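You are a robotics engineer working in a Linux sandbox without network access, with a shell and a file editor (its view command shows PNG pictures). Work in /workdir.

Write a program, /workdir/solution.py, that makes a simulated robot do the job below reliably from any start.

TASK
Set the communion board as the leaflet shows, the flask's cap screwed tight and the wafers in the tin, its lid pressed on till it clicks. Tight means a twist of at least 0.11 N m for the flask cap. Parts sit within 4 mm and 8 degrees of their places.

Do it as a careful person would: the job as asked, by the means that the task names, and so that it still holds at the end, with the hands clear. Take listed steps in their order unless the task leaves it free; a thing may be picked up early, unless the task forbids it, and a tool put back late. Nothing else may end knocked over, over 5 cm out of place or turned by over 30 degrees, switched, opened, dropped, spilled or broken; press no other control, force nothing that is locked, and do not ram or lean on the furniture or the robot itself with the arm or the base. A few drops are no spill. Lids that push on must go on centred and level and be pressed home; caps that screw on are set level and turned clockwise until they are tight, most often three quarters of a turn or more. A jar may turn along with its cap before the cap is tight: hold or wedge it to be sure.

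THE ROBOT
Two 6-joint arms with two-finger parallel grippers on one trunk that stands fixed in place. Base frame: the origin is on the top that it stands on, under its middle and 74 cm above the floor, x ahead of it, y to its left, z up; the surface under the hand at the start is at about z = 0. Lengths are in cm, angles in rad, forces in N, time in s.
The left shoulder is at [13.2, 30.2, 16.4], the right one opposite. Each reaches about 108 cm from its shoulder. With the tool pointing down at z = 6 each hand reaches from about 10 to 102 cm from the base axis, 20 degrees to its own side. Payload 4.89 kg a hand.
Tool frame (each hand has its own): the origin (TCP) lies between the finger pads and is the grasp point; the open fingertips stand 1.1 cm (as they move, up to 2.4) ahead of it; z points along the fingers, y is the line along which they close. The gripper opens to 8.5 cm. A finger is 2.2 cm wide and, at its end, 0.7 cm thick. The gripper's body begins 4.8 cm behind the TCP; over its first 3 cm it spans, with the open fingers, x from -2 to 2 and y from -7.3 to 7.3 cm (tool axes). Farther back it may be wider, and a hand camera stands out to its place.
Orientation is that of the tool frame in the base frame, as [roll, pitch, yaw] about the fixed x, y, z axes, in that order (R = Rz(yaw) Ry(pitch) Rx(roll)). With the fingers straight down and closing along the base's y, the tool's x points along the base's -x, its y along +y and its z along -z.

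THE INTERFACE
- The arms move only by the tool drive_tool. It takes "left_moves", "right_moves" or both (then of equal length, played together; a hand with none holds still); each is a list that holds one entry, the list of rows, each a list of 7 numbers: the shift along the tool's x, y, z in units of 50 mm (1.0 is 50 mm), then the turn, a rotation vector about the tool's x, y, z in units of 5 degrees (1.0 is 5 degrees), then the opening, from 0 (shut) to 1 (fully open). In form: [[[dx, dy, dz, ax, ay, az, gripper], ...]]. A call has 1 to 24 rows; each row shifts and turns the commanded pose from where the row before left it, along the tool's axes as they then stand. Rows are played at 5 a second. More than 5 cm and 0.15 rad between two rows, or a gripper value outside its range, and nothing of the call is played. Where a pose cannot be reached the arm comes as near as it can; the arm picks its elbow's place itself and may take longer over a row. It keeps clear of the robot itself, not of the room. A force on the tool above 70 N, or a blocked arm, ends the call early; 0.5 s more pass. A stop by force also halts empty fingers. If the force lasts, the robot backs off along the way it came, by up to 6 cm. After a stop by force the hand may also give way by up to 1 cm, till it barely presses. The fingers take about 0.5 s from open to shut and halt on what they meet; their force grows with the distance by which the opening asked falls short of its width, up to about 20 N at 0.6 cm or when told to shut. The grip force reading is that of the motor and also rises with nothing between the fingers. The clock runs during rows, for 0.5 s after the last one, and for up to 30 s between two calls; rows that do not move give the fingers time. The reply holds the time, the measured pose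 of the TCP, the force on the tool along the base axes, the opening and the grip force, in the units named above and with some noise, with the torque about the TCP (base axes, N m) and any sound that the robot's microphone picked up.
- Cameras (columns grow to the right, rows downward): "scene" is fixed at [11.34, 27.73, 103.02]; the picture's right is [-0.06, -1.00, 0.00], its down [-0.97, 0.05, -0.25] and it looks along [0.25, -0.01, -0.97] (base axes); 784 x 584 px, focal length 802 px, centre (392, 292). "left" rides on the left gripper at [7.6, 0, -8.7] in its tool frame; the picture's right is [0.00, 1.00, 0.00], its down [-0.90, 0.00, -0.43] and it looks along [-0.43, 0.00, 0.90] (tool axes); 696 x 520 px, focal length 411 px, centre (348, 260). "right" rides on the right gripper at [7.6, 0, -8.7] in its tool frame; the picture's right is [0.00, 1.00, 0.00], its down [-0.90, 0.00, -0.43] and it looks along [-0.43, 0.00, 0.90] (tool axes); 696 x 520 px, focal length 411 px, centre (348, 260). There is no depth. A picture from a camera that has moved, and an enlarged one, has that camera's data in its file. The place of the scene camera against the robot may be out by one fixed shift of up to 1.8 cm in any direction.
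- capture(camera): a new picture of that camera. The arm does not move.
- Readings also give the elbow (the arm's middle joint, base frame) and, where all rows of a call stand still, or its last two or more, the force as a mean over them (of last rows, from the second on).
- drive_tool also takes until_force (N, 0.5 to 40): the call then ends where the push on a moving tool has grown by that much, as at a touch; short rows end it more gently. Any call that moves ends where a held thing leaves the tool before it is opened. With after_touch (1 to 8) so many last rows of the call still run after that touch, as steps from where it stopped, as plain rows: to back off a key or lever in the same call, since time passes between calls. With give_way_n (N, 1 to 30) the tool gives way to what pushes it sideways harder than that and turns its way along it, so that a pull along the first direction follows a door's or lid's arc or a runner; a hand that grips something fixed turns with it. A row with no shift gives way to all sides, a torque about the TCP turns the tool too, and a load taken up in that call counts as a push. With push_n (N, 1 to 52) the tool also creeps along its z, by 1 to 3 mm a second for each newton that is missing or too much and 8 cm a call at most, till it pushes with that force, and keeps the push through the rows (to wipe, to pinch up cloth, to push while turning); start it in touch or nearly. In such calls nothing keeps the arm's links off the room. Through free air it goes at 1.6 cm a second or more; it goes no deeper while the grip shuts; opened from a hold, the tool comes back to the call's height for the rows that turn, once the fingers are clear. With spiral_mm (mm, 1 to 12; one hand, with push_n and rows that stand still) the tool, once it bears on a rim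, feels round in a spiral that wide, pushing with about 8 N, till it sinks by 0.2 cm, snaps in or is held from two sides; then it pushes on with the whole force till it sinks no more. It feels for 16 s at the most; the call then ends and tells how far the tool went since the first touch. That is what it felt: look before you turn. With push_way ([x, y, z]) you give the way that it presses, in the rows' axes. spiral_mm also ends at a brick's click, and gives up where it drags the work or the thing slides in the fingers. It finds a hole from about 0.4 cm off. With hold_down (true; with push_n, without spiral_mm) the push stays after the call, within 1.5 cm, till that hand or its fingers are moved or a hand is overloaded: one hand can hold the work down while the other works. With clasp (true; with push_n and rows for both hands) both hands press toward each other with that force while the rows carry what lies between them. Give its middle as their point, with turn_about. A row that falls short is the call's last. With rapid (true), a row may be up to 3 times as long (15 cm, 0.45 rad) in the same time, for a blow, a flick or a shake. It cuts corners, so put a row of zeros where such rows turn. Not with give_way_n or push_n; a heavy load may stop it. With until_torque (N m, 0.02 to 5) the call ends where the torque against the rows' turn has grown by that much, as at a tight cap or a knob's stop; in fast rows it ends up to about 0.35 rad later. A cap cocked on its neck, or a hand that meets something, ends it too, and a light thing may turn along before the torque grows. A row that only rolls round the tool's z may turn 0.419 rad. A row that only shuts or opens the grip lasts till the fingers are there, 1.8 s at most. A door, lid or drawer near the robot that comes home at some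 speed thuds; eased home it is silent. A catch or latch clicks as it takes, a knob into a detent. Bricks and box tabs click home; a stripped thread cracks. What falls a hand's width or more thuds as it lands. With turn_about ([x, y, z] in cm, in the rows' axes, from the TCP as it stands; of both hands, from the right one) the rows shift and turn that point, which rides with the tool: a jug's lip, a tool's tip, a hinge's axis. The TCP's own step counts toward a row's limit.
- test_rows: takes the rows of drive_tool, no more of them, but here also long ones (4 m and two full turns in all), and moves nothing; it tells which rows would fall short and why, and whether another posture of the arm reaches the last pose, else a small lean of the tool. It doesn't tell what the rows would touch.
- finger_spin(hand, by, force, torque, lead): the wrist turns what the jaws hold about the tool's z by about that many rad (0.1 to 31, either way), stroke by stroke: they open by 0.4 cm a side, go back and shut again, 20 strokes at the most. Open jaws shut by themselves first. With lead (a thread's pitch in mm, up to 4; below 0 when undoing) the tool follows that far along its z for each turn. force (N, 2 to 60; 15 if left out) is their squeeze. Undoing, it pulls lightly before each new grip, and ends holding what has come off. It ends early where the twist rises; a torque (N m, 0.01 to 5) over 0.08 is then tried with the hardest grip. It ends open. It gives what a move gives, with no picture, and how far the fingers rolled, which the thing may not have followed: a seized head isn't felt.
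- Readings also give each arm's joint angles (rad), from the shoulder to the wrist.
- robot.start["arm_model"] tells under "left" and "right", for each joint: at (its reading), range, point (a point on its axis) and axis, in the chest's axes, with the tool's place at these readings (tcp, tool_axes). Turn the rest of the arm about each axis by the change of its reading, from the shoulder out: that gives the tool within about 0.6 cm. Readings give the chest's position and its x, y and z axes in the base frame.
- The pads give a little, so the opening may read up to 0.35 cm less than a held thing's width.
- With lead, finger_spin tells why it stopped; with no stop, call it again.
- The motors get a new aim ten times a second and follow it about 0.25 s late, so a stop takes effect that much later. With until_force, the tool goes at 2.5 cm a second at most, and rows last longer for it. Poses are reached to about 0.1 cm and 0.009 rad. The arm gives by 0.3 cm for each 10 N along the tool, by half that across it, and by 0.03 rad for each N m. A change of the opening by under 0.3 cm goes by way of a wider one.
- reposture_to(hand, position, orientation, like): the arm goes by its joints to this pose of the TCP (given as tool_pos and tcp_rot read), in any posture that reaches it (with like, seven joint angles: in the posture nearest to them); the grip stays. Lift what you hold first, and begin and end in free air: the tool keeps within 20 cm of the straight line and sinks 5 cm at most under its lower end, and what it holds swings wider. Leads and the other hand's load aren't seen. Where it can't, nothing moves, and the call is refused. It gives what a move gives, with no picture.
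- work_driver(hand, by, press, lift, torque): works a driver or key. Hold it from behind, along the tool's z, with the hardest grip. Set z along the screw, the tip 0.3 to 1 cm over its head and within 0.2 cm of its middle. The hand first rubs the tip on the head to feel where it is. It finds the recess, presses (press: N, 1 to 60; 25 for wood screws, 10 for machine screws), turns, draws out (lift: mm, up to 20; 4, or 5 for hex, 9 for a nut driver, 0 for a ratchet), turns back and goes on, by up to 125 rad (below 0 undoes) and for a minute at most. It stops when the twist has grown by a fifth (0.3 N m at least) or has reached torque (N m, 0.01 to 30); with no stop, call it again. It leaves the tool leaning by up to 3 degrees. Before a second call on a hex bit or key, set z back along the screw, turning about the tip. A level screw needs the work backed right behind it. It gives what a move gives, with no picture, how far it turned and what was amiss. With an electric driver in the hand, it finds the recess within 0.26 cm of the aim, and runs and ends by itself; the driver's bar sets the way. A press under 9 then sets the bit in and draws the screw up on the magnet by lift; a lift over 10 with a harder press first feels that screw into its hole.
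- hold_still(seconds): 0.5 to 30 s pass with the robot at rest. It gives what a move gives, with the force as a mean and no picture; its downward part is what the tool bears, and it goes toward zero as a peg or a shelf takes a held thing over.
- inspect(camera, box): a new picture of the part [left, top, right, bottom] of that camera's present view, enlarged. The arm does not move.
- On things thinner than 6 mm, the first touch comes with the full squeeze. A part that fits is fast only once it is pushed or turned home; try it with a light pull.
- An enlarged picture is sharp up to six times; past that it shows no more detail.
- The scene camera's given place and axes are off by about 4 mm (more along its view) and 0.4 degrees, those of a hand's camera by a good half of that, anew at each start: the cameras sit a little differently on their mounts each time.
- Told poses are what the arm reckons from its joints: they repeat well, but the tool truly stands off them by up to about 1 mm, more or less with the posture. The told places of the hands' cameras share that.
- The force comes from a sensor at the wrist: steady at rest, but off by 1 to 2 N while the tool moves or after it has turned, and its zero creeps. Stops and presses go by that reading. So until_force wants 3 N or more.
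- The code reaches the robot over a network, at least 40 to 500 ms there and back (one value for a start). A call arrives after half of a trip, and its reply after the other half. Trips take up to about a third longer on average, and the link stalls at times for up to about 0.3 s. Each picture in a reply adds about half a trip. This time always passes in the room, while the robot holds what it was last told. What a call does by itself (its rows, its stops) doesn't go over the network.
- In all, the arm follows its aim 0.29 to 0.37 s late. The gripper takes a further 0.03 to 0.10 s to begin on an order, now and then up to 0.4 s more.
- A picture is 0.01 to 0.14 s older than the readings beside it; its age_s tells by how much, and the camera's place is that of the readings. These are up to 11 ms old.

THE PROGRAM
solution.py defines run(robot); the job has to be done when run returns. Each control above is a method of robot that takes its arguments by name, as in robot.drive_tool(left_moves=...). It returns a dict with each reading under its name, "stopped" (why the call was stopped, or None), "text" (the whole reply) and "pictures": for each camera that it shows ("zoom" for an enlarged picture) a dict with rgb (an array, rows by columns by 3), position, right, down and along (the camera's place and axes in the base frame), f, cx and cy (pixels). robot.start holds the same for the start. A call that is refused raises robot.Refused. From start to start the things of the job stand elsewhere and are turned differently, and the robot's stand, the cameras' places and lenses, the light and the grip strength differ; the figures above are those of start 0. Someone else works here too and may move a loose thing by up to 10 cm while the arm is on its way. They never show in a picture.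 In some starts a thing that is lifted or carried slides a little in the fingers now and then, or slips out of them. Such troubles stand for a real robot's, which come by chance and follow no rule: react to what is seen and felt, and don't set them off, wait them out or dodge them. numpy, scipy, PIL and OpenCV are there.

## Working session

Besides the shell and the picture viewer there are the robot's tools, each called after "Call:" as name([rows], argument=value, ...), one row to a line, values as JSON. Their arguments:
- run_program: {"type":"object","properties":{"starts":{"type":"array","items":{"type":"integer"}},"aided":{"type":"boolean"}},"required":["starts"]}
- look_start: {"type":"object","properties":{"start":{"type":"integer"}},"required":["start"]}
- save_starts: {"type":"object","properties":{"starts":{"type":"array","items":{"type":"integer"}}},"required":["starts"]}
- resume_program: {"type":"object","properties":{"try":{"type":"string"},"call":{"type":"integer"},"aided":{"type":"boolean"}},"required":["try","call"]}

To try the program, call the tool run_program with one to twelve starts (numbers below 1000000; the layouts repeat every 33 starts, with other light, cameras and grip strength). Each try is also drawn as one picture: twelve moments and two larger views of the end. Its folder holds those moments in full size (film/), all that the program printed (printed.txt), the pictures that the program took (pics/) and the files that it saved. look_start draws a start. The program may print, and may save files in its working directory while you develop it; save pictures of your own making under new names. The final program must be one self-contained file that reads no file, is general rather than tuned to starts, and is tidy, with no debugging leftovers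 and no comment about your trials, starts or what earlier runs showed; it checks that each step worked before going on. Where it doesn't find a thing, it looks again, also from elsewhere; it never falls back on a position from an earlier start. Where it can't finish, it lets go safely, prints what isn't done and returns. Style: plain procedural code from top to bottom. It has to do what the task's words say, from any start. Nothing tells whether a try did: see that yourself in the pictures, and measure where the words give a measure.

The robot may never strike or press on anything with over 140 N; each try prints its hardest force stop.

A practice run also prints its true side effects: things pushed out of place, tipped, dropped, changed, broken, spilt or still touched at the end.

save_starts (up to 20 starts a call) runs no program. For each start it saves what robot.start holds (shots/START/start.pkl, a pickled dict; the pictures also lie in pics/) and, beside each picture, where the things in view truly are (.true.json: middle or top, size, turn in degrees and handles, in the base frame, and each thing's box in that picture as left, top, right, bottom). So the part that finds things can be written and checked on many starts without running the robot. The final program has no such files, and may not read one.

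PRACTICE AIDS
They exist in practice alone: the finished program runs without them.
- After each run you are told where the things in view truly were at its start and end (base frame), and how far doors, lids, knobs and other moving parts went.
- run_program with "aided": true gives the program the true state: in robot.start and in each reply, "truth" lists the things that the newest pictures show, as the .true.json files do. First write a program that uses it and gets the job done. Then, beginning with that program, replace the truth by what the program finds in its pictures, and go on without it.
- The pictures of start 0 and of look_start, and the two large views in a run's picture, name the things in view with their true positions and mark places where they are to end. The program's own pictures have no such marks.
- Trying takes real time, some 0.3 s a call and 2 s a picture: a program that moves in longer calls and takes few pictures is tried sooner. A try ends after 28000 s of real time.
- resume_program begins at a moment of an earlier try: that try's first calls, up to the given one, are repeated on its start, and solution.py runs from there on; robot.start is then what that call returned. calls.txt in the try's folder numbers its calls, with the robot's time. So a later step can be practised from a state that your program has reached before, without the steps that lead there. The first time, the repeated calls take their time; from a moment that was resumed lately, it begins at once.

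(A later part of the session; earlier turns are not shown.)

```bash
cd /workdir && cat src/1_head.py src/2_arm.py
```

```text
"""Set the communion board in the leaflet's order: flask, cap, tin, wafers, lid, cross, plate, cups.

Lengths are in cm and angles in rad.  A pose is [x, y, z, yaw, tilt]: the frame is turned by yaw
about the vertical and then leans by tilt about its own y axis, so that y stays level.  A part's
frame sits under its foot with z along its axis.  A hand's frame sits at the TCP with z pointing
back up the fingers and y along the line on which they close.  All that is known about the work
cell is kept in one dict, `cell`.
"""
from contextlib import suppress
from functools import lru_cache
from itertools import product

import cv2
import numpy as np
from scipy import ndimage
from scipy.spatial.transform import Rotation

# ---------------------------------------------------------------- the robot

SIDE = {"left": 1, "right": -1}
OTHER = {"left": "right", "right": "left"}
UP = np.array([0.0, 0.0, 1.0])
TOOL_TO_HAND = np.diag([-1.0, 1.0, -1.0])
UPPER_ARM, FOREARM, WRIST_OFFSET, WRIST_LINK, TOOL_LENGTH = 42.5, 39.2, 13.4, 10.0, 24.2
WIDE_OPEN = 8.5
ROLL_LIMIT, HEADING_LIMIT = 2.95, 2.94
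# The headings at which an idle arm may wait, each with what it costs in room for the other.
PARKS = {"left": [(2.88, 0.0), (2.3, 0.8), (0.2, 2.5)], "right": [(0.0, 0.0)]}
SELF_MARGIN, CRUISE, EASY_REACH = 3.0, 16, 80
WORK_AREA = (np.array([-10.0, -22.0]), np.array([72.0, 80.0]))
CLUTTER_TOP = 28
# The trunk as capsules: one end, other end, radius.
TRUNK = [((0, 0, 0), (0, 0, 12), 3.5), ((-8, 0, 16), (3, 0, 16), 1.5), ((0, 0, 17), (-16, 0, 70), 1.5),
         ((-18, 0, 72), (-10, 0, 76), 8.0)]

# Hand poses from which the camera looks the table over; then further ones, with the hand and the other arm's heading.
OVERVIEW = [(49, -7, 32, 1.57, 0), (30, -9, 32, 1.57, 0), (16, 8, 32, 1.57, 0), (28, 20, 32, 1.57, 0),
            (30, 33, 31, 2.0, -0.15), (40, 30, 31, 3.14, 0), (48, 26, 31, 1.57, -0.15)]
LOOKOUTS = [("right", (28, 26, 31, 1.9, 0), 2.88), ("right", (30, 35, 31, 2.3, -0.15), 2.88),
            ("right", (34, 42, 28, 2.6, -0.2), 2.88), ("right", (16, 18, 31, 1.57, 0), 2.88),
            ("right", (34, 30, 24, 2.0, -0.3), 0.2), ("right", (30, 38, 24, 2.3, -0.3), 0.2),
            ("left", (36, 52, 32, 0, 0), 0), ("left", (54, 50, 32, 0, 0), 0), ("left", (36, 46, 32, -2.2, 0), 0),
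            ("left", (38, 34, 32, -2.6, 0), 0), ("left", (30, 58, 32, -1.6, 0), 0),
            ("right", (22, 14, 31, 3.14, 0), 2.88), ("right", (36, -8, 32, -1.57, 0), 2.88)]

# ---------------------------------------------------------------- the kit

BOARD_TOP, RECESS_FLOOR, CHAMFER = 2.4, 0.8, 0.12
# Round recesses in the board's frame: u, v, radius at the top.  The cross has a square one: u, v, half sizes.
CUP_PLACES = [(-8.4, -4.2), (-2.8, -4.2), (2.8, -4.2), (8.4, -4.2)]
ROUND_RECESSES = [(-9.2, 3.0, 1.97), (1.6, 3.0, 1.77), (8.8, 3.0, 2.47)] + [(u, v, 1.52) for u, v in CUP_PLACES]
SQUARE_RECESS = (-4.2, 3.0, 1.36, 1.05)

# match: the score at which a thing counts as seen.
# cones: bottom, top, radius at each.  boxes: bottom, top, half sizes.  rings: lines on the surface, radius and height.
KIT = {
    "board": {"colour": "wood", "match": 0.5, "boxes": [(0, BOARD_TOP, 12.5, 6.75)]},
    "flask": {"colour": "red", "match": 0.3, "lying match": 0.33,
              "cones": [(0, 5.1, 1.78, 1.78), (5.1, 6.6, 1.78, 0.95), (6.6, 7.8, 0.95, 0.95)], "rings": [(0.6, 7.8)]},
    "cap": {"colour": "gold", "match": 0.58, "cones": [(0, 1.6, 1.35, 1.29)]},
    "tin": {"colour": "silver", "match": 0.45,
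            "cones": [(0, 2.05, 2.27, 2.27), (2.05, 2.45, 2.55, 2.55), (2.45, 3.0, 2.3, 2.3)], "rings": [(2.0, 3.0)]},
    "wafers": {"colour": "cream", "match": 0.4, "cones": [(0, 3.3, 1.7, 1.7)]},
    "lid": {"colour": "gold", "match": 0.5, "cones": [(0, 1.8, 2.62, 2.54)]},
    "plate": {"colour": "silver", "match": 0.52,
              "cones": [(0, 2.4, 1.6, 1.6), (2.4, 3.3, 2.9, 2.9)], "rings": [(2.7, 3.3)]},
    "cross": {"colour": "gold", "match": 0.4,
              "boxes": [(0, 2.0, 1.2, 0.9), (7.2, 8.2, 2.2, 0.3), (2.0, 10.5, 0.5, 0.3)]},
    # The cross with its frame a quarter turn round, which can tilt till it lies on its face.
    "flat cross": {"colour": "gold", "match": 0.4,
                   "boxes": [(0, 2.0, 0.9, 1.2), (7.2, 8.2, 0.3, 2.2), (2.0, 10.5, 0.3, 0.5)]},
    "cup": {"colour": "silver", "match": 0.4, "cones": [(0, 3.8, 1.2, 1.6)], "rings": [(1.5, 3.8)]},
    "upturned tin": {"colour": "silver", "match": 0.5,
                     "cones": [(0, 0.55, 2.3, 2.3), (0.55, 0.95, 2.55, 2.55), (0.95, 3.0, 2.27, 2.27)]},
    "upturned plate": {"colour": "silver", "match": 0.5, "cones": [(0, 0.9, 2.9, 2.9), (0.9, 3.3, 1.6, 1.6)]},
    "upturned cup": {"colour": "silver", "match": 0.5, "cones": [(0, 3.8, 1.6, 1.2)]},
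    "upturned cap": {"colour": "gold", "match": 0.5, "cones": [(0, 1.6, 1.29, 1.35)], "rings": [(1.03, 1.6)]},
    "upturned lid": {"colour": "gold", "match": 0.5, "cones": [(0, 1.8, 2.54, 2.62)], "rings": [(2.35, 1.8)]},
}
UPTURNED = [kind for kind in KIT if kind.startswith("upturned")]
# Parts that widen below the place where they are gripped.
FLARED = ("upturned tin", "upturned plate", "upturned cup")
# How each part is gripped: its width there, the height of the contact, and how far behind the fingertips that may lie.
GRIP = {"flask": (3.55, 4.2, 1.8), "cap": (2.69, 1.4, 1.1), "tin": (5.11, 2.3, 1.2), "wafers": (3.4, 3.1, 1.3),
        "lid": (5.23, 1.6, 1.3), "plate": (5.8, 3.1, 1.3), "cross": (0.6, 7.7, 1.9), "flat cross": (4.4, 7.7, 1.9),
        "cup": (3.17, 3.75, 1.5), "upturned cap": (2.69, 1.4, 1.1), "upturned lid": (5.23, 1.6, 1.3),
        "upturned tin": (4.54, 2.5, 1.0), "upturned plate": (3.2, 2.7, 1.0), "upturned cup": (2.75, 2.9, 1.0)}
# The opening asked for a part that would crack under the full squeeze.
GENTLE_GAP = {"wafers": 3.1}
GRIP_ROOM, RELEASE_ROOM, LONGEST_FALL, HOVER = 1.6, 0.9, 0.5, 1.0
# A carried part is given room to slide down in the fingers by this share of its height.
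SAG = 0.2
# How unlikely it is that a held part has moved along the pads, across them or down, or has swung: as it is gripped,
# after it has been carried, after it has bumped on a rim, and when it no longer looks as it did.
GRIPPED, CARRIED, BUMPED, UPSET = (0.05, 0.3, 5, 5), (0.2, 0.6, 0.09, 1.5), (0.1, 0.6, 1, 0.4), (0.15, 1, 0.05, 0.15)
DETOUR, TRIES = 6.0, 7
# The leaflet's steps: the part, its place on the board, the height of its foot there and of the rim it goes past.
STEPS = [("flask", (-9.2, 3.0), RECESS_FLOOR, BOARD_TOP), ("cap", (-9.2, 3.0), 7.4, 8.6),
         ("tin", (8.8, 3.0), RECESS_FLOOR, BOARD_TOP), ("wafers", (8.8, 3.0), 1.25, 3.8), ("lid", (8.8, 3.0), 3.3, 3.8),
         ("plate", (1.6, 3.0), RECESS_FLOOR, BOARD_TOP), ("cross", (-4.2, 3.0), RECESS_FLOOR, BOARD_TOP),
         *[("cup", place, RECESS_FLOOR, BOARD_TOP) for place in CUP_PLACES]]
COVERS = ("cap", "lid")
THREAD_LENGTH, THREAD_PITCH, TIGHT = 0.6, 0.25, 0.18
# The tilt of each part when it has fallen over.
LYING = {"flask": 1.571, "cap": 1.571, "tin": 1.45, "wafers": 1.571, "lid": 1.571, "plate": 1.075, "cross": 1.433,
         "flat cross": 1.641, "cup": 1.466}

# Each colour is a stretch in (log red/green, log blue/green), taken against the table top's, and a width.
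COLOURS = {
    "table": ((-0.06, 0.09), (0.035, -0.06), 0.04),
    "silver": ((-0.04, 0.27), (0.13, 0.0), 0.06),
    "cream": ((0.14, -0.04), (0.21, -0.17), 0.045),
    "wood": ((0.33, 0.02), (0.6, -0.32), 0.1),
    "red": ((0.28, 0.07), (1.3, 0.45), 0.13),
    "gold": ((0.12, -0.3), (0.5, -1.8), 0.15),
}


class Setback(Exception):
    """A step did not work out; it may be tried again."""


# ---------------------------------------------------------------- geometry

def wrap(angle):
    return (angle + np.pi) % (2 * np.pi) - np.pi


def axes_of(pose):
    """The rotation matrix of a pose, or of each of many."""
    pose = np.asarray(pose, float)
    c, s, ct, st = np.cos(pose[..., 3]), np.sin(pose[..., 3]), np.cos(pose[..., 4]), np.sin(pose[..., 4])
    columns = [[c * ct, s * ct, -st], [-s, c, 0 * c], [c * st, s * st, ct]]
    return np.stack([np.stack(column, -1) for column in columns], -1)


def placed(pose, points):
    """Points of a frame in base coordinates, for one pose or for many."""
    pose = np.asarray(pose, float)
    return np.asarray(points, float) @ np.swapaxes(axes_of(pose), -1, -2) + pose[..., None, :3]


def raised(pose, by):
    return np.asarray(pose, float) + [0, 0, by, 0, 0]


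def mirrored(pose):
    """The same frame half a turn round its own z axis."""
    return pose * [1, 1, 1, 1, -1] + [0, 0, 0, np.pi, 0]


def beads(start, end, radius, count):
    """A capsule as a row of balls [x, y, z, radius]."""
    centres = np.linspace(*np.broadcast_arrays(start, end), count, axis=-2)
    return np.concatenate([centres, np.full(centres.shape[:-1] + (1,), radius)], -1)


def ball_gap(one, two):
    """The least distance between two sets of balls."""
    one, two = np.float32(one)[..., :, None, :], np.float32(two)[..., None, :, :]
    apart = np.sqrt(sum((one[..., axis] - two[..., axis]) ** 2 for axis in range(3)))
    return (apart - one[..., 3] - two[..., 3]).min(axis=(-1, -2))


# ---------------------------------------------------------------- model of the arms

def tip_ahead(gap):
    """How far the fingertips stand ahead of the TCP; they swing forward as they close."""
    return 2.45 - 5.715 * (1 - np.sqrt(1 - (gap / 11.43 - 0.087) ** 2))


def hand_balls(gap):
    """The gripper and its camera as balls in the hand's frame."""
    tip, half = -tip_ahead(gap), gap / 2
    links = [(0.75, half + 0.32, tip + along, 0.4) for along in (0.37, 1.3, 2.3, 3.3)]
    links += [(0.0, half + 0.32, tip + 0.37, 0.4), (0.5, half + 0.7, tip + 2.3, 0.7),
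              (0.7, half + 1.3, tip + 4.0, 0.8), (0.7, half + 2.4, tip + 5.2, 0.8),
              (0.7, 4.0 + 0.3 * gap, 5.0 + 0.2 * gap, 0.9), (0.7, 5.5 + 0.1 * gap, 7.3 + 0.2 * gap, 0.9),
              (1.2, half + 1.0, tip + 4.9, 0.8), (1.2, half / 2 + 1.3, tip + 7.2, 0.8)]
    fingers = [(a * x, b * y, z, r) for x, y, z, r in links for a in (-1, 1) for b in (-1, 1)]
    body = [(0, -1.5, 6.8, 2.0), (0, 1.5, 6.8, 2.0), (0, 0, 10.8, 4.0), (0, 0, 14.0, 4.0),
            (4.2, 0, 8.8, 1.4), (-8.0, 0, 9.7, 2.1), (-5.0, 0, 10.6, 1.4)]
    return np.array(fingers + body)


def carried(poses, balls):
    """Balls of a frame in base coordinates, for each pose."""
    centres = placed(poses, balls[:, :3])
    return np.concatenate([centres, np.broadcast_to(balls[:, 3:], centres.shape[:-1] + (1,))], -1)


def posture(cell, hand, poses):
    """Solve the arm, elbow up, for many poses: its main angles and its links as balls."""
    side, base = SIDE[hand], cell["base"][hand]
    axes = axes_of(poses)
    back = axes[:, :, 2]
    wrist = poses[:, :3] + TOOL_LENGTH * back
    span = np.hypot(*(wrist - base)[:, :2].T)
    heading = np.arctan2(wrist[:, 1] - base[1], wrist[:, 0] - base[0])
    heading = wrap(heading + side * np.arcsin(WRIST_OFFSET / np.maximum(span, WRIST_OFFSET)))
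    ahead = np.stack([np.cos(heading), np.sin(heading), 0 * heading], -1)
    aside = side * np.cross(ahead, UP)
    link = side * np.cross(back, aside)
    bend = np.linalg.norm(link, axis=1)
    link /= np.maximum(bend, 1e-6)[:, None]
    knuckle = wrist - WRIST_LINK * link
    out, high = ((knuckle - base) * ahead).sum(1), knuckle[:, 2] - base[2]
    fold = np.arccos(np.clip((out ** 2 + high ** 2 - UPPER_ARM ** 2 - FOREARM ** 2) / (2 * UPPER_ARM * FOREARM), -1, 1))
    lift = np.arctan2(out, high) - np.arctan2(FOREARM * np.sin(fold), UPPER_ARM + FOREARM * np.cos(fold))
    roll = np.arctan2((np.cross(link, axes[:, :, 0]) * back).sum(1), (link * axes[:, :, 0]).sum(1))
    elbow = base + UPPER_ARM * (np.sin(lift)[:, None] * ahead + np.cos(lift)[:, None] * UP)
    foot = base + 0 * ahead
    return {
        "ok": ((span > WRIST_OFFSET + 4) & (fold > 0.42) & (fold < 2.76) & (bend > 0.35)
               & (abs(roll) < ROLL_LIMIT) & (abs(heading) < HEADING_LIMIT)),
        "heading": heading, "roll": roll,
        "column": np.concatenate([beads(foot - 15 * UP, foot - 10.5 * UP, 7.2, 3),
                                  beads(foot - 7 * UP, foot + 2 * UP, 6.2, 4)], 1),
        "shoulder": beads(base + 3.8 * aside, base + 15.8 * aside, 6.0, 5),
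        "upper": np.concatenate([beads(base + 13.8 * aside, elbow + 13.8 * aside, 5.0, 9),
                                 beads(elbow + 2.7 * aside, elbow + 14.7 * aside, 5.5, 3)], 1),
        "fore": beads(elbow + 0.7 * aside, knuckle - 12.7 * aside, 3.8, 9),
        "wrist": np.concatenate([beads(knuckle - 14.7 * aside, knuckle - 4 * aside, 4.0, 4),
                                 beads(knuckle - link, wrist + link, 4.0, 4),
                                 beads(wrist + 2 * back, wrist - 7 * back, 4.0, 3)], 1),
    }


def links_of(arm, *names):
    return np.concatenate([arm[name] for name in names], 1)


def unwound(cell, hand, poses):
    """The same poses, each yaw taken on the turn that lies within the wrist's travel."""
    poses = np.array(poses, float, ndmin=2)
    arm = posture(cell, hand, poses)
    middle = arm["heading"] + arm["roll"]
    poses[:, 3] = middle + wrap(poses[:, 3] - middle)
    return poses


def self_clearance(cell, hand, poses, gap, other_pose):
    """For each pose, how far the arm keeps from the rest of the robot; negative if out of reach."""
    arm = posture(cell, hand, poses)
    gripper = carried(poses, hand_balls(gap) + [0, 0, 0, 0.4])
    other = posture(cell, OTHER[hand], other_pose[None])
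    fixed = np.concatenate([links_of(other, "column", "shoulder", "upper", "fore", "wrist")[0],
                            carried(other_pose, np.array([[0, 0, 3, 6.0], [-2, 0, 10, 8.0]])),
                            *[beads(a, b, r, int(np.linalg.norm(np.subtract(a, b)) / 4) + 2) for a, b, r in TRUNK]])
    outer = np.concatenate([arm["wrist"], gripper], 1)
    room = np.minimum.reduce([ball_gap(outer, links_of(arm, "column", "shoulder", "upper")),
                              ball_gap(gripper, arm["fore"]),
                              ball_gap(np.concatenate([outer, links_of(arm, "upper", "fore")], 1), fixed)])
    return np.where(arm["ok"], room, -9.0)


def park_pose(cell, hand, heading):
    """The hand held high above everything, the arm facing this way."""
    pose = [*cell["base"][hand][:2], 0, heading, 0]
    return np.array([*placed(pose, [[33, -SIDE[hand] * WRIST_OFFSET, 64]])[0], heading, 0])


# ---------------------------------------------------------------- driving the arms

def hand_frame(cell, hand):
    reading = cell["reading"]
    axes = Rotation.from_euler("xyz", reading[hand + "_tcp_rot"]).as_matrix() @ TOOL_TO_HAND
    return np.array(reading[hand + "_tool_pos"], float), axes


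def hand_pose(cell, hand):
    position, axes = hand_frame(cell, hand)
    yaw, tilt = np.arctan2(-axes[0, 1], axes[1, 1]), np.arctan2(-axes[2, 0], axes[2, 2])
    joints = cell["reading"][hand + "_joint angles"]
    middle = SIDE[hand] * (joints[-1] - joints[0])
    return np.array([*position, middle + wrap(yaw - middle), tilt])


def heading_of(cell, hand):
    return -SIDE[hand] * cell["reading"][hand + "_joint angles"][0]


def finger_gap(cell, hand):
    return cell["reading"][hand + "_finger_gap"]


def is_holding(cell, hand):
    """Whether something keeps the fingers from closing as far as they were told to."""
    return finger_gap(cell, hand) > max(cell["gap"][hand] + 0.13, 0.3)


def steps_to(start, goal, step=4.0, turn=0.135):
    """Evenly spaced poses from start (left out) to goal."""
    change = np.asarray(goal, float) - start
    count = int(np.ceil(max(np.linalg.norm(change[:3]) / step, np.linalg.norm(change[3:]) / turn, 1)))
    return list(np.linspace(start, goal, count + 1)[1:])


def rows_through(cell, hand, poses):
    """Rows that take the hand from where it is measured to be through these poses."""
    position, axes = hand_frame(cell, hand)
    axes, rows = axes @ TOOL_TO_HAND, []
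    for pose in poses:
        goal = axes_of(pose) @ TOOL_TO_HAND
        shift, turn = axes.T @ (pose[:3] - position), Rotation.from_matrix(axes.T @ goal).as_rotvec(degrees=True)
        count = 1 if rows else int(np.linalg.norm(turn) / 8.5) + 1
        rows += [np.append(shift, turn) / 5 / count] * count
        position, axes = pose[:3], goal
    return rows


def moves_for(cell, hand, rows):
    opening = min(1.0, cell["gap"][hand] / WIDE_OPEN)
    return {hand + "_moves": [[[float(value) for value in (*row, opening)] for row in rows]]}


def play(cell, hand, rows=(), rest=0, **options):
    """Play rows and then some that stand still.  Returns why the motion was stopped, or None."""
    rows = list(rows) + [[0] * 6] * rest
    for first in range(0, len(rows), 24):
        try:
            reply = cell["robot"].drive_tool(**moves_for(cell, hand, rows[first:first + 24]), **options)
        except cell["robot"].Refused as refusal:
            raise Setback(f"a move was refused ({refusal})") from None
        cell["reading"] = reply
        cell["heard"] += str(reply.get("heard") or "")
        if reply["stopped"]:
            return reply["stopped"]
        if "out of reach" in reply["text"]:
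            raise Setback(f"the {hand} arm fell short of a pose")
    return None


def move(cell, hand, goal, step=4.0, rest=1, **options):
    """Go straight to a pose."""
    return play(cell, hand, rows_through(cell, hand, steps_to(hand_pose(cell, hand), goal, step)), rest, **options)


def move_exactly(cell, hand, goal):
    """Go straight to a pose nearby and take out what the joints' slack leaves over."""
    for _ in range(3):
        position, axes = hand_frame(cell, hand)
        if np.linalg.norm(position - goal[:3]) < 0.035 and np.abs(axes - axes_of(goal)).max() < 0.004:
            return
        if move(cell, hand, goal, step=2.0, until_force=25):
            raise Setback("a short move was stopped")


def set_gap(cell, hand, gap):
    cell["gap"][hand] = min(gap, WIDE_OPEN)
    play(cell, hand, rest=3)


def robot_agrees(cell, hand, poses):
    """Ask the robot whether it can go through these poses."""
    picks = np.unique(np.linspace(len(poses) - 1, 0, 22).round().astype(int))
    rows = rows_through(cell, hand, [poses[index] for index in picks])
    try:
        return "fall short" not in cell["robot"].test_rows(**moves_for(cell, hand, rows))["text"]
    except cell["robot"].Refused:
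        return False
```

```bash
cd /workdir && cat src/5_plan.py; cat runs/048_start2081/printed.txt
```

```text
# ---------------------------------------------------------------- what is in the way

def carve(cell, view):
    """What lies between a camera and bare table top is empty: lower the maps of unknown clutter accordingly."""
    bare = cv2.erode(cv2.medianBlur(view["table"], 7), np.ones((3, 3))) * (view["range"] > 900)
    for z in range(0, CLUTTER_TOP, 2):
        empty = sample(bare, project(view, ground_grid(*WORK_AREA, 1.0, z))) > 0
        cell["clutter"][:, empty] = np.minimum(cell["clutter"][:, empty], z)


def chart_clutter(cell):
    """Strike the known things from the two clutter maps, of fixtures and of lost parts, and measure to the rest.

    A lying part may have rolled up against a fixture, which has to stay on the map.
    Only the leaflets stand over 10 cm high.  They are well ahead of the robot and lean away from it:
    clutter there is taken to rise no faster than they do from its near edge, and not to fall again behind.
    """
    ground = ground_grid(*WORK_AREA, 1.0, 0)
    for thing, z in product(cell["things"], (1.0, 2.8)):
        cell["clutter"][int(is_lying(thing)):, distance_to(thing["kind"], thing["pose"], ground + z * UP) < 1.6] = 0
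    for base in cell["base"].values():
        cell["clutter"][:, np.linalg.norm(ground[..., :2] - base[:2], axis=-1) < 10] = 0
    (fixtures, lost), depth, highest = ndimage.grey_opening(cell["clutter"], (1, 2, 2)), 0, 0
    for x, row in zip(ground[:, 0, 0], fixtures):
        depth, highest = (depth + 1) * (row > 0) * (x > 20), np.maximum(highest, row) * (row > 0)
        row[:] = np.minimum(highest, np.maximum(10, 1.4 * depth + 2))
    solid = np.arange(CLUTTER_TOP + 10) < np.maximum(fixtures, lost)[..., None]
    cell["leeway"] = ndimage.distance_transform_edt(~solid) - ndimage.distance_transform_edt(solid)


def clutter_gap(cell, balls):
    """For each set of balls, how far it keeps from the clutter.  High up, where the leaflets are, it counts as less."""
    index = np.moveaxis(balls[..., :3] - [*WORK_AREA[0], 0], -1, 0)
    radius = balls[..., 3] + np.clip((balls[..., 2] - 12) / 3, 0, 3)
    return (ndimage.map_coordinates(cell["leeway"], index, order=1, mode="nearest") - radius).min(-1)


def thing_gaps(things, balls):
    """For each thing and each set of balls, their least distance, counted up to 5 cm."""
    gaps = np.full((len(things) + 1, *balls.shape[:-1]), 5.0)
    for gap, thing in zip(gaps, things):
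        kind, pose = thing["kind"], thing["pose"]
        apart = np.linalg.norm(balls[..., :3] - middle_of(kind, pose), axis=-1) - balls[..., 3]
        near = apart < 1.2 * radius_of(kind) + height_of(kind) / 2 + 5
        gap[near] = np.minimum(distance_to(kind, pose, balls[near][:, :3]) - balls[near][:, 3], 5)
    return gaps.min(-1)


def is_lying(thing):
    return abs(thing["pose"][4]) > 0.5


def others_than(cell, thing):
    return [other for other in cell["things"] if other is not thing]


def part_balls(kind):
    points = edges_of(kind)[:, :3]
    points = points[::len(points) // 60 | 1]
    return np.column_stack([points, np.zeros(len(points))])


def moving_balls(cell, hand, poses, gap):
    """The hand and the arm's outer links, these with an allowance for their housings."""
    arm = posture(cell, hand, poses)
    links = [(arm["upper"][:, 4:], 2.5), (arm["fore"], 3.5), (arm["wrist"], 1.3)]
    return np.concatenate([carried(poses, hand_balls(gap)), *[balls + [0, 0, 0, more] for balls, more in links]], 1)


def swing_range(cell, hand):
    """The headings between which an arm can swing without the low end of its upper arm sweeping over something.

    A tall part that has not been seen yet may stand behind the left arm, or anywhere before any part has been.
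    """
    now, ends, limits = heading_of(cell, hand), (-3.0, 3.0), []
    if hand == "left" and {"cross", "flask"} - cell["seen"]:
        ends = (-3.0 if cell["seen"] else now, max(now, cell["first heading"]))
    for end in ends:
        headings = np.linspace(now, end, 60)
        arm = posture(cell, hand, np.array([park_pose(cell, hand, heading) for heading in headings]))
        gaps = thing_gaps(cell["things"], np.concatenate([arm["shoulder"], arm["upper"][:, :1] + [0, 0, 0, 3.8]], 1))
        clear = (gaps > np.minimum(0.5, gaps[:, :1] - 0.01)).all(0)
        limits.append(headings[np.cumprod(clear).sum() - 1])
    return limits


def within_reach(cell, hand, poses, limits):
    arm = posture(cell, hand, poses)
    return arm["ok"] & (limits[0] - 0.02 < arm["heading"]) & (arm["heading"] < limits[1] + 0.02)


# ---------------------------------------------------------------- getting about

def crossing(base, start, end, bulge, hump):
    """Poses from start to end: straight if the bulge is None, else round the arm's base and bulging to one side."""
    fine, swell = np.linspace(start, end, 200), np.sin(np.linspace(0, np.pi, 200))
    fine[:, 2] += hump * swell
    if bulge is not None:
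        one, two = complex(*(start[:2] - base[:2])), complex(*(end[:2] - base[:2]))
        arc = np.linspace(abs(one), abs(two), 200) * np.exp(1j * np.linspace(np.angle(one), np.angle(two), 200))
        arc += 1j * bulge * swell * np.exp(1j * np.angle(two - one))
        fine[:, :2] = base[:2] + np.column_stack([arc.real, arc.imag])
    change = np.diff(fine, axis=0)
    rows = np.maximum(np.linalg.norm(change[:, :3], axis=1) / 3.5, np.linalg.norm(change[:, 3:], axis=1) / 0.11)
    marks = np.linspace(0, rows.sum(), int(rows.sum()) + 2)[1:-1]
    return [*fine[1:][np.searchsorted(rows.cumsum(), marks)], end]


def routes(cell, hand, start, goal):
    """Ways from start to goal as (length, rise, crossing, descent), the shorter first.

    A hand that carries something keeps low, an empty one goes high.
    """
    levels = [{z, z + 2.5, z + 5, *[level for level in (12, CRUISE, 24, 34, 48) if level > min(z, 30)]}
              for z in (start[2], goal[2])]
    span, shapes = np.linalg.norm(goal[:2] - start[:2]), []
    for first, last, bulge, hump in product(*levels, (None, 0, -8, 8, -17, 17), (0, 6)):
        length = abs(first - start[2]) + np.hypot(span, last - first) + abs(last - goal[2]) + hump + abs(bulge or 0)
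        if hand in cell["load"]:
            length += first - start[2] + last - goal[2] + hump
        else:
            length += 3 * (max(CRUISE - first, 0) + max(CRUISE - last, 0))
        shapes.append((length, raised(start, first - start[2]), raised(goal, last - goal[2]), bulge, hump))
    for length, first, last, bulge, hump in sorted(shapes, key=lambda shape: shape[0]):
        yield (length, steps_to(start, first, 3), crossing(cell["base"][hand], first, last, bulge, hump),
               steps_to(last, goal, 3))


def route_risk(cell, hand, poses, aloft, gap):
    """What it costs, as a length, to pass things and clutter as closely as these poses do; infinite if too close."""
    balls, load = moving_balls(cell, hand, poses, gap), cell["load"].get(hand)
    if load:
        part = carried(part_at(poses, load["hold"]), part_balls(load["kind"]))
        part[aloft, :, 2] -= SAG * height_of(load["kind"])
        balls = np.concatenate([balls, part], 1)
    known = np.minimum(thing_gaps(cell["things"], balls).min(0), (balls[..., 2] - balls[..., 3]).min(1))
    unknown = clutter_gap(cell, balls)
    for risk, margin, doubt in ((0, 2.0, 2.0), (25, 1.3, 1.0), (60, 0.6, 0.3), (150, 0.6, -2.0)):
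        if (known[aloft].min() > margin and known.min() > min(known[0], known[-1], 0.6) - 0.3
                and unknown[aloft].min() > doubt and unknown.min() > min(unknown[0], unknown[-1], doubt) - 0.5):
            return risk
    return np.inf


def find_route(cell, hand, goal):
    """Poses that lead to the goal with room to spare, or None."""
    start, goal, other = hand_pose(cell, hand), unwound(cell, hand, goal)[0], hand_pose(cell, OTHER[hand])
    gap, limits = max(finger_gap(cell, hand), cell["gap"][hand]), swing_range(cell, hand)
    start_room, goal_room = self_clearance(cell, hand, np.array([start, goal]), gap, other)
    needed, best, least = min(SELF_MARGIN - 1, start_room - 0.2), None, np.inf
    for length, rise, over, descent in routes(cell, hand, start, goal):
        if length >= least or goal_room < max(SELF_MARGIN - 0.5, needed):
            break
        poses = np.array([start, *rise, *over, *descent])
        if not within_reach(cell, hand, poses[2:], limits).all():
            continue
        cost = length + route_risk(cell, hand, poses, slice(len(rise), -len(descent)), gap)
        if cost < least and (room := self_clearance(cell, hand, poses[2:], gap, other).min()) > needed:
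            cost += 30 * max(min(SELF_MARGIN + 0.3, start_room, goal_room) - room, 0)
            if cost < least and robot_agrees(cell, hand, poses[1:]):
                best, least = [*rise, rise[-1], *over, over[-1], *descent], cost
            elif cost < least:
                needed = min(room, needed + 0.4) + 0.1
    return best


def travel(cell, hand, goal, route=None):
    """Take the hand to a pose, gently if it carries something.  A pose that it fails to get to is shunned."""
    route = route or find_route(cell, hand, goal)
    if route and hand in cell["load"]:
        route = [pose for pair in zip([hand_pose(cell, hand), *route], route) for pose in steps_to(*pair, 2.0)]
    if route is None or play(cell, hand, rows_through(cell, hand, route), rest=1):
        if hand in cell["load"] and not is_holding(cell, hand):
            raise Setback(f"the {cell['load'][hand]['kind']} slipped out of the fingers")
        cell["shunned"][hand].append(goal)
        raise Setback(f"the {hand} hand {'was stopped on its' if route else 'has no clear'} way to {goal[:3].round()}")


def parking_places(cell, hand):
    """Where an idle arm may wait, each place with its cost, cheapest first.  It stays put while the other carries."""
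    if cell["load"]:
        return [(0.0, hand_pose(cell, hand))]
    now, limits = heading_of(cell, hand), swing_range(cell, hand)
    parks = [(price, np.clip(heading, *limits)) for heading, price in PARKS[hand]]
    parks = sorted((price + 0.5 * (abs(heading - now) > 0.1), heading) for price, heading in parks)
    return [(price, park_pose(cell, hand, heading)) for price, heading in parks]


def crowding(cell, hand, poses, gap, things):
    """For each pose, a cost that grows as the arm nears things or its limits; infinite beyond them."""
    balls, arm, limits = moving_balls(cell, hand, poses, gap), posture(cell, hand, poses), swing_range(cell, hand)
    gaps, unknown = thing_gaps(things, balls), clutter_gap(cell, balls)
    cost = 4 * np.exp(-np.maximum(gaps, 0) / 0.5).sum(0) + 3 * np.exp(-unknown / 1.2)
    cost += 3 * (abs(arm["roll"]) > 2.75) + 4 * (abs(arm["heading"][:, None] - limits).min(1) < 0.04)
    cost += 0.12 * abs(arm["roll"] - posture(cell, hand, hand_pose(cell, hand)[None])["roll"])
    for pose in cell["shunned"][hand]:
        alike = np.abs(axes_of(poses) - axes_of(pose)).max(axis=(1, 2)) < 0.4
        cost += 6 * alike * (np.linalg.norm(poses[:, :2] - pose[:2], axis=1) < 3)
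    usable = within_reach(cell, hand, poses, limits) & (gaps.min(0) > 0.1) & (unknown > -2)
    return np.where(usable & ((balls[..., 2] - 1.2 * balls[..., 3]).min(1) > 0.1), cost, np.inf)


def choose(cell, hand, stations, limit=np.inf):
    """Take one pose at each station, and a waiting place for the other arm that leaves room for them all.

    A station is (poses, their costs, finger gap, how far above them the hand must also get).
    Returns (cost, waiting place, the index of the pose at each station), or None if nothing is cheaper than the limit.
    """
    best = None
    for price, park in parking_places(cell, OTHER[hand]):
        if price + sum(station[1].min() for station in stations) >= limit:
            break
        chosen = []
        for poses, costs, gap, lift in stations:
            order = np.argsort(costs)[:np.isfinite(costs).sum()]
            room = np.minimum(*(self_clearance(cell, hand, raised(poses[order], up), gap, park) for up in (0, lift)))
            totals = np.where(room > SELF_MARGIN, costs[order] + 3 * np.exp(SELF_MARGIN - room), np.inf)
            chosen.append(order[totals.argmin()])
            price += totals.min()
        if price < limit:
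            best, limit = (price, park, chosen), price
    return best


def go_to(cell, hand, goal, park):
    """Send the other arm to its waiting place, making way for it if need be, and this hand to its goal."""
    other = OTHER[hand]
    if np.linalg.norm(hand_pose(cell, other)[:3] - park[:3]) > 2:
        if not find_route(cell, other, park):
            travel(cell, hand, parking_places(cell, hand)[0][1])
        travel(cell, other, park)
    cell["worker"] = hand
    travel(cell, hand, goal)


def go_to_best(cell, hand, poses, costs=0.0, lift=0.0):
    """Bring the hand above the best of these poses, and return that pose's index."""
    gap = max(finger_gap(cell, hand), cell["gap"][hand])
    costs = costs + crowding(cell, hand, raised(poses, lift), gap, cell["things"])
    choice = choose(cell, hand, [(poses, costs, gap, lift)])
    if choice is None:
        raise Setback(f"the {hand} hand cannot get to {np.round(poses[:, :3].mean(0))}")
    _, park, (index,) = choice
    go_to(cell, hand, raised(poses[index], lift), park)
    return index


# ---------------------------------------------------------------- choosing grips

def turns_of(kind, pose):
    """All the poses that leave a part standing or lying just as it is in this one, keeping the tilt."""
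    if abs(np.sin(pose[4])) > 0.01:
        return pose[None]
    return pose + np.outer(np.arange(0, 2 * np.pi, np.pi / 12 if is_round(kind) else np.pi), [0, 0, 0, 1, 0])


def hold_for(kind, lean, ends, shift=0.0, sunk=0.0):
    """The part's pose in the hand, leaning this much, gripped as deeply as both ends of its trip allow; or None.

    Each end is (the part's tilt there, how far above its lowest point the fingertips must stay).
    To get into tighter places, the part may be held with a shift toward a corner of the pads, or lower on its body.
    """
    width, height, bite = GRIP[kind]
    height, bite = height - sunk, min(bite, 0.8) if shift else bite
    for tilt, clear in ends:
        above, slant = resting(kind, 0, 0, tilt=tilt)[2] + height * np.cos(tilt) - clear, np.sin(tilt - lean)
        bite = min(bite, (above - 1.1 * abs(slant) + shift * slant) / max(np.cos(tilt - lean), 0.1))
    if bite < (0.45 if is_round(kind) else 0.0):
        return None
    return np.array([shift - height * np.sin(lean), 0, bite - tip_ahead(width) - height * np.cos(lean), 0, lean])


def fingertip_height(poses, gap):
    return poses[..., 2] - tip_ahead(gap) * np.cos(poses[..., 4]) - 1.1 * abs(np.sin(poses[..., 4]))


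def landing_poses(kind, hold, goal):
    """The hand's poses for each of the goal's: the part is down, or all but down with the fingertips at the rim."""
    poses = hand_for(goal["poses"], hold)
    poses[:, 2] += np.maximum(goal["ledge"] + 0.2 - fingertip_height(poses, GRIP[kind][0]), 0)
    return poses


def release_gap(kind):
    return (2 * radius_of(kind) if kind in FLARED else GRIP[kind][0]) + RELEASE_ROOM


def landing_station(cell, hand, kind, poses, goal):
    """Landing poses cost their crowding, and a little for having the camera on the side away from the board."""
    gap, camera = release_gap(kind), placed(poses, [[-7.6, 0, 8.7]])[:, 0, :2]
    outside = np.linalg.norm(camera - cell["board"]["pose"][:2], axis=1)
    costs = crowding(cell, hand, poses, gap, cell["things"]) + goal["costs"] + 0.04 * (outside - outside.min())
    return poses, costs, gap, goal["lift"] + 4


def look_lift(kind, pose, hand_poses):
    """How far above its gripping pose the hand stops for a last look."""
    return top_of(kind, pose) + 2.2 - fingertip_height(hand_poses, GRIP[kind][0]).min()


def bars_left_arm(cell):
    """Whether the flask's place is so near the left shoulder that this arm cannot swing past once it is set."""
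    return np.linalg.norm(seat_pose(cell, STEPS[0])[:2] - cell["base"]["left"][:2]) < 23


def plan_trip(cell, thing, goal, limit=np.inf):
    """The cheapest way to grip a part and land it at the goal, or None."""
    kind, pose, best = thing["kind"], thing["pose"], None
    width, landing = GRIP[kind][0], goal["poses"][0, 4]
    hands = ["right"] if goal["step"] and bars_left_arm(cell) else [cell["worker"], OTHER[cell["worker"]]]
    stances = [turns_of(kind, pose)]
    if len(stances[0]) == 1:
        stances.append(mirrored(pose)[None])
    clear = max(0.3, goal["ledge"] - goal["poses"][0, 2] + 0.2 - LONGEST_FALL)
    grips = [(shift, 0) for shift in (0, 0.55, -0.55) + (0.85, -0.85, 1.1, -1.1) * (not goal["step"])]
    if landing > 1 and kind in ("flask", "wafers", "cup"):
        grips.append((0, 2.2))
    if name_of(kind) == "cap" and (landing or is_lying(thing)):
        grips += [(0.19, 0), (-0.19, 0)]
    for (shift, sunk), notch, hand, stance in product(grips, (0, 1, -1, 2, -2, 3, -3, 4, 5, 6), hands, stances):
        lean = wrap(stance[0, 4] - notch * np.pi / 12)
        tilts = wrap(np.array([stance[0, 4], landing]) - lean)
        price = (np.where(tilts > 0, 2, -3) * tilts).sum() + 5 * bool(goal["step"]) * tilts[1] ** 2 + 15 * shift ** 2
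        price += 1.5 * (hand != cell["worker"]) + (hand not in cell["mount"])
        hold = hold_for(kind, lean, [(stance[0, 4], 1.1 if kind in FLARED else 0.3), (landing, clear)], shift, sunk)
        if price >= limit or hold is None or not goal["tilts"][0] <= tilts[1] <= goal["tilts"][1]:
            continue
        picks, puts = hand_for(stance, hold), landing_poses(kind, hold, goal)
        picks[:, 4], puts[:, 4] = tilts
        stations = [(picks, crowding(cell, hand, picks, width + GRIP_ROOM, others_than(cell, thing)),
                     width + GRIP_ROOM, look_lift(kind, pose, picks))]
        if not choose(cell, hand, stations, limit - price):
            continue
        if choice := choose(cell, hand, [*stations, landing_station(cell, hand, kind, puts, goal)], limit - price):
            limit = price + choice[0]
            best = {"cost": limit, "hand": hand, "park": choice[1], "pick": picks[choice[2][0]],
                    "hold": hold, "goal": goal}
    return best
Setback: the lid did not show where last seen.
Setback: no hand can get at the lid.
Setback: no hand can get at the lid.
Setback: no hand can get at the lid.
Setback: no hand can get at the lid.
Setback: no hand can get at the lid.
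Setback: no hand can get at the lid.
Not done: lid.
```

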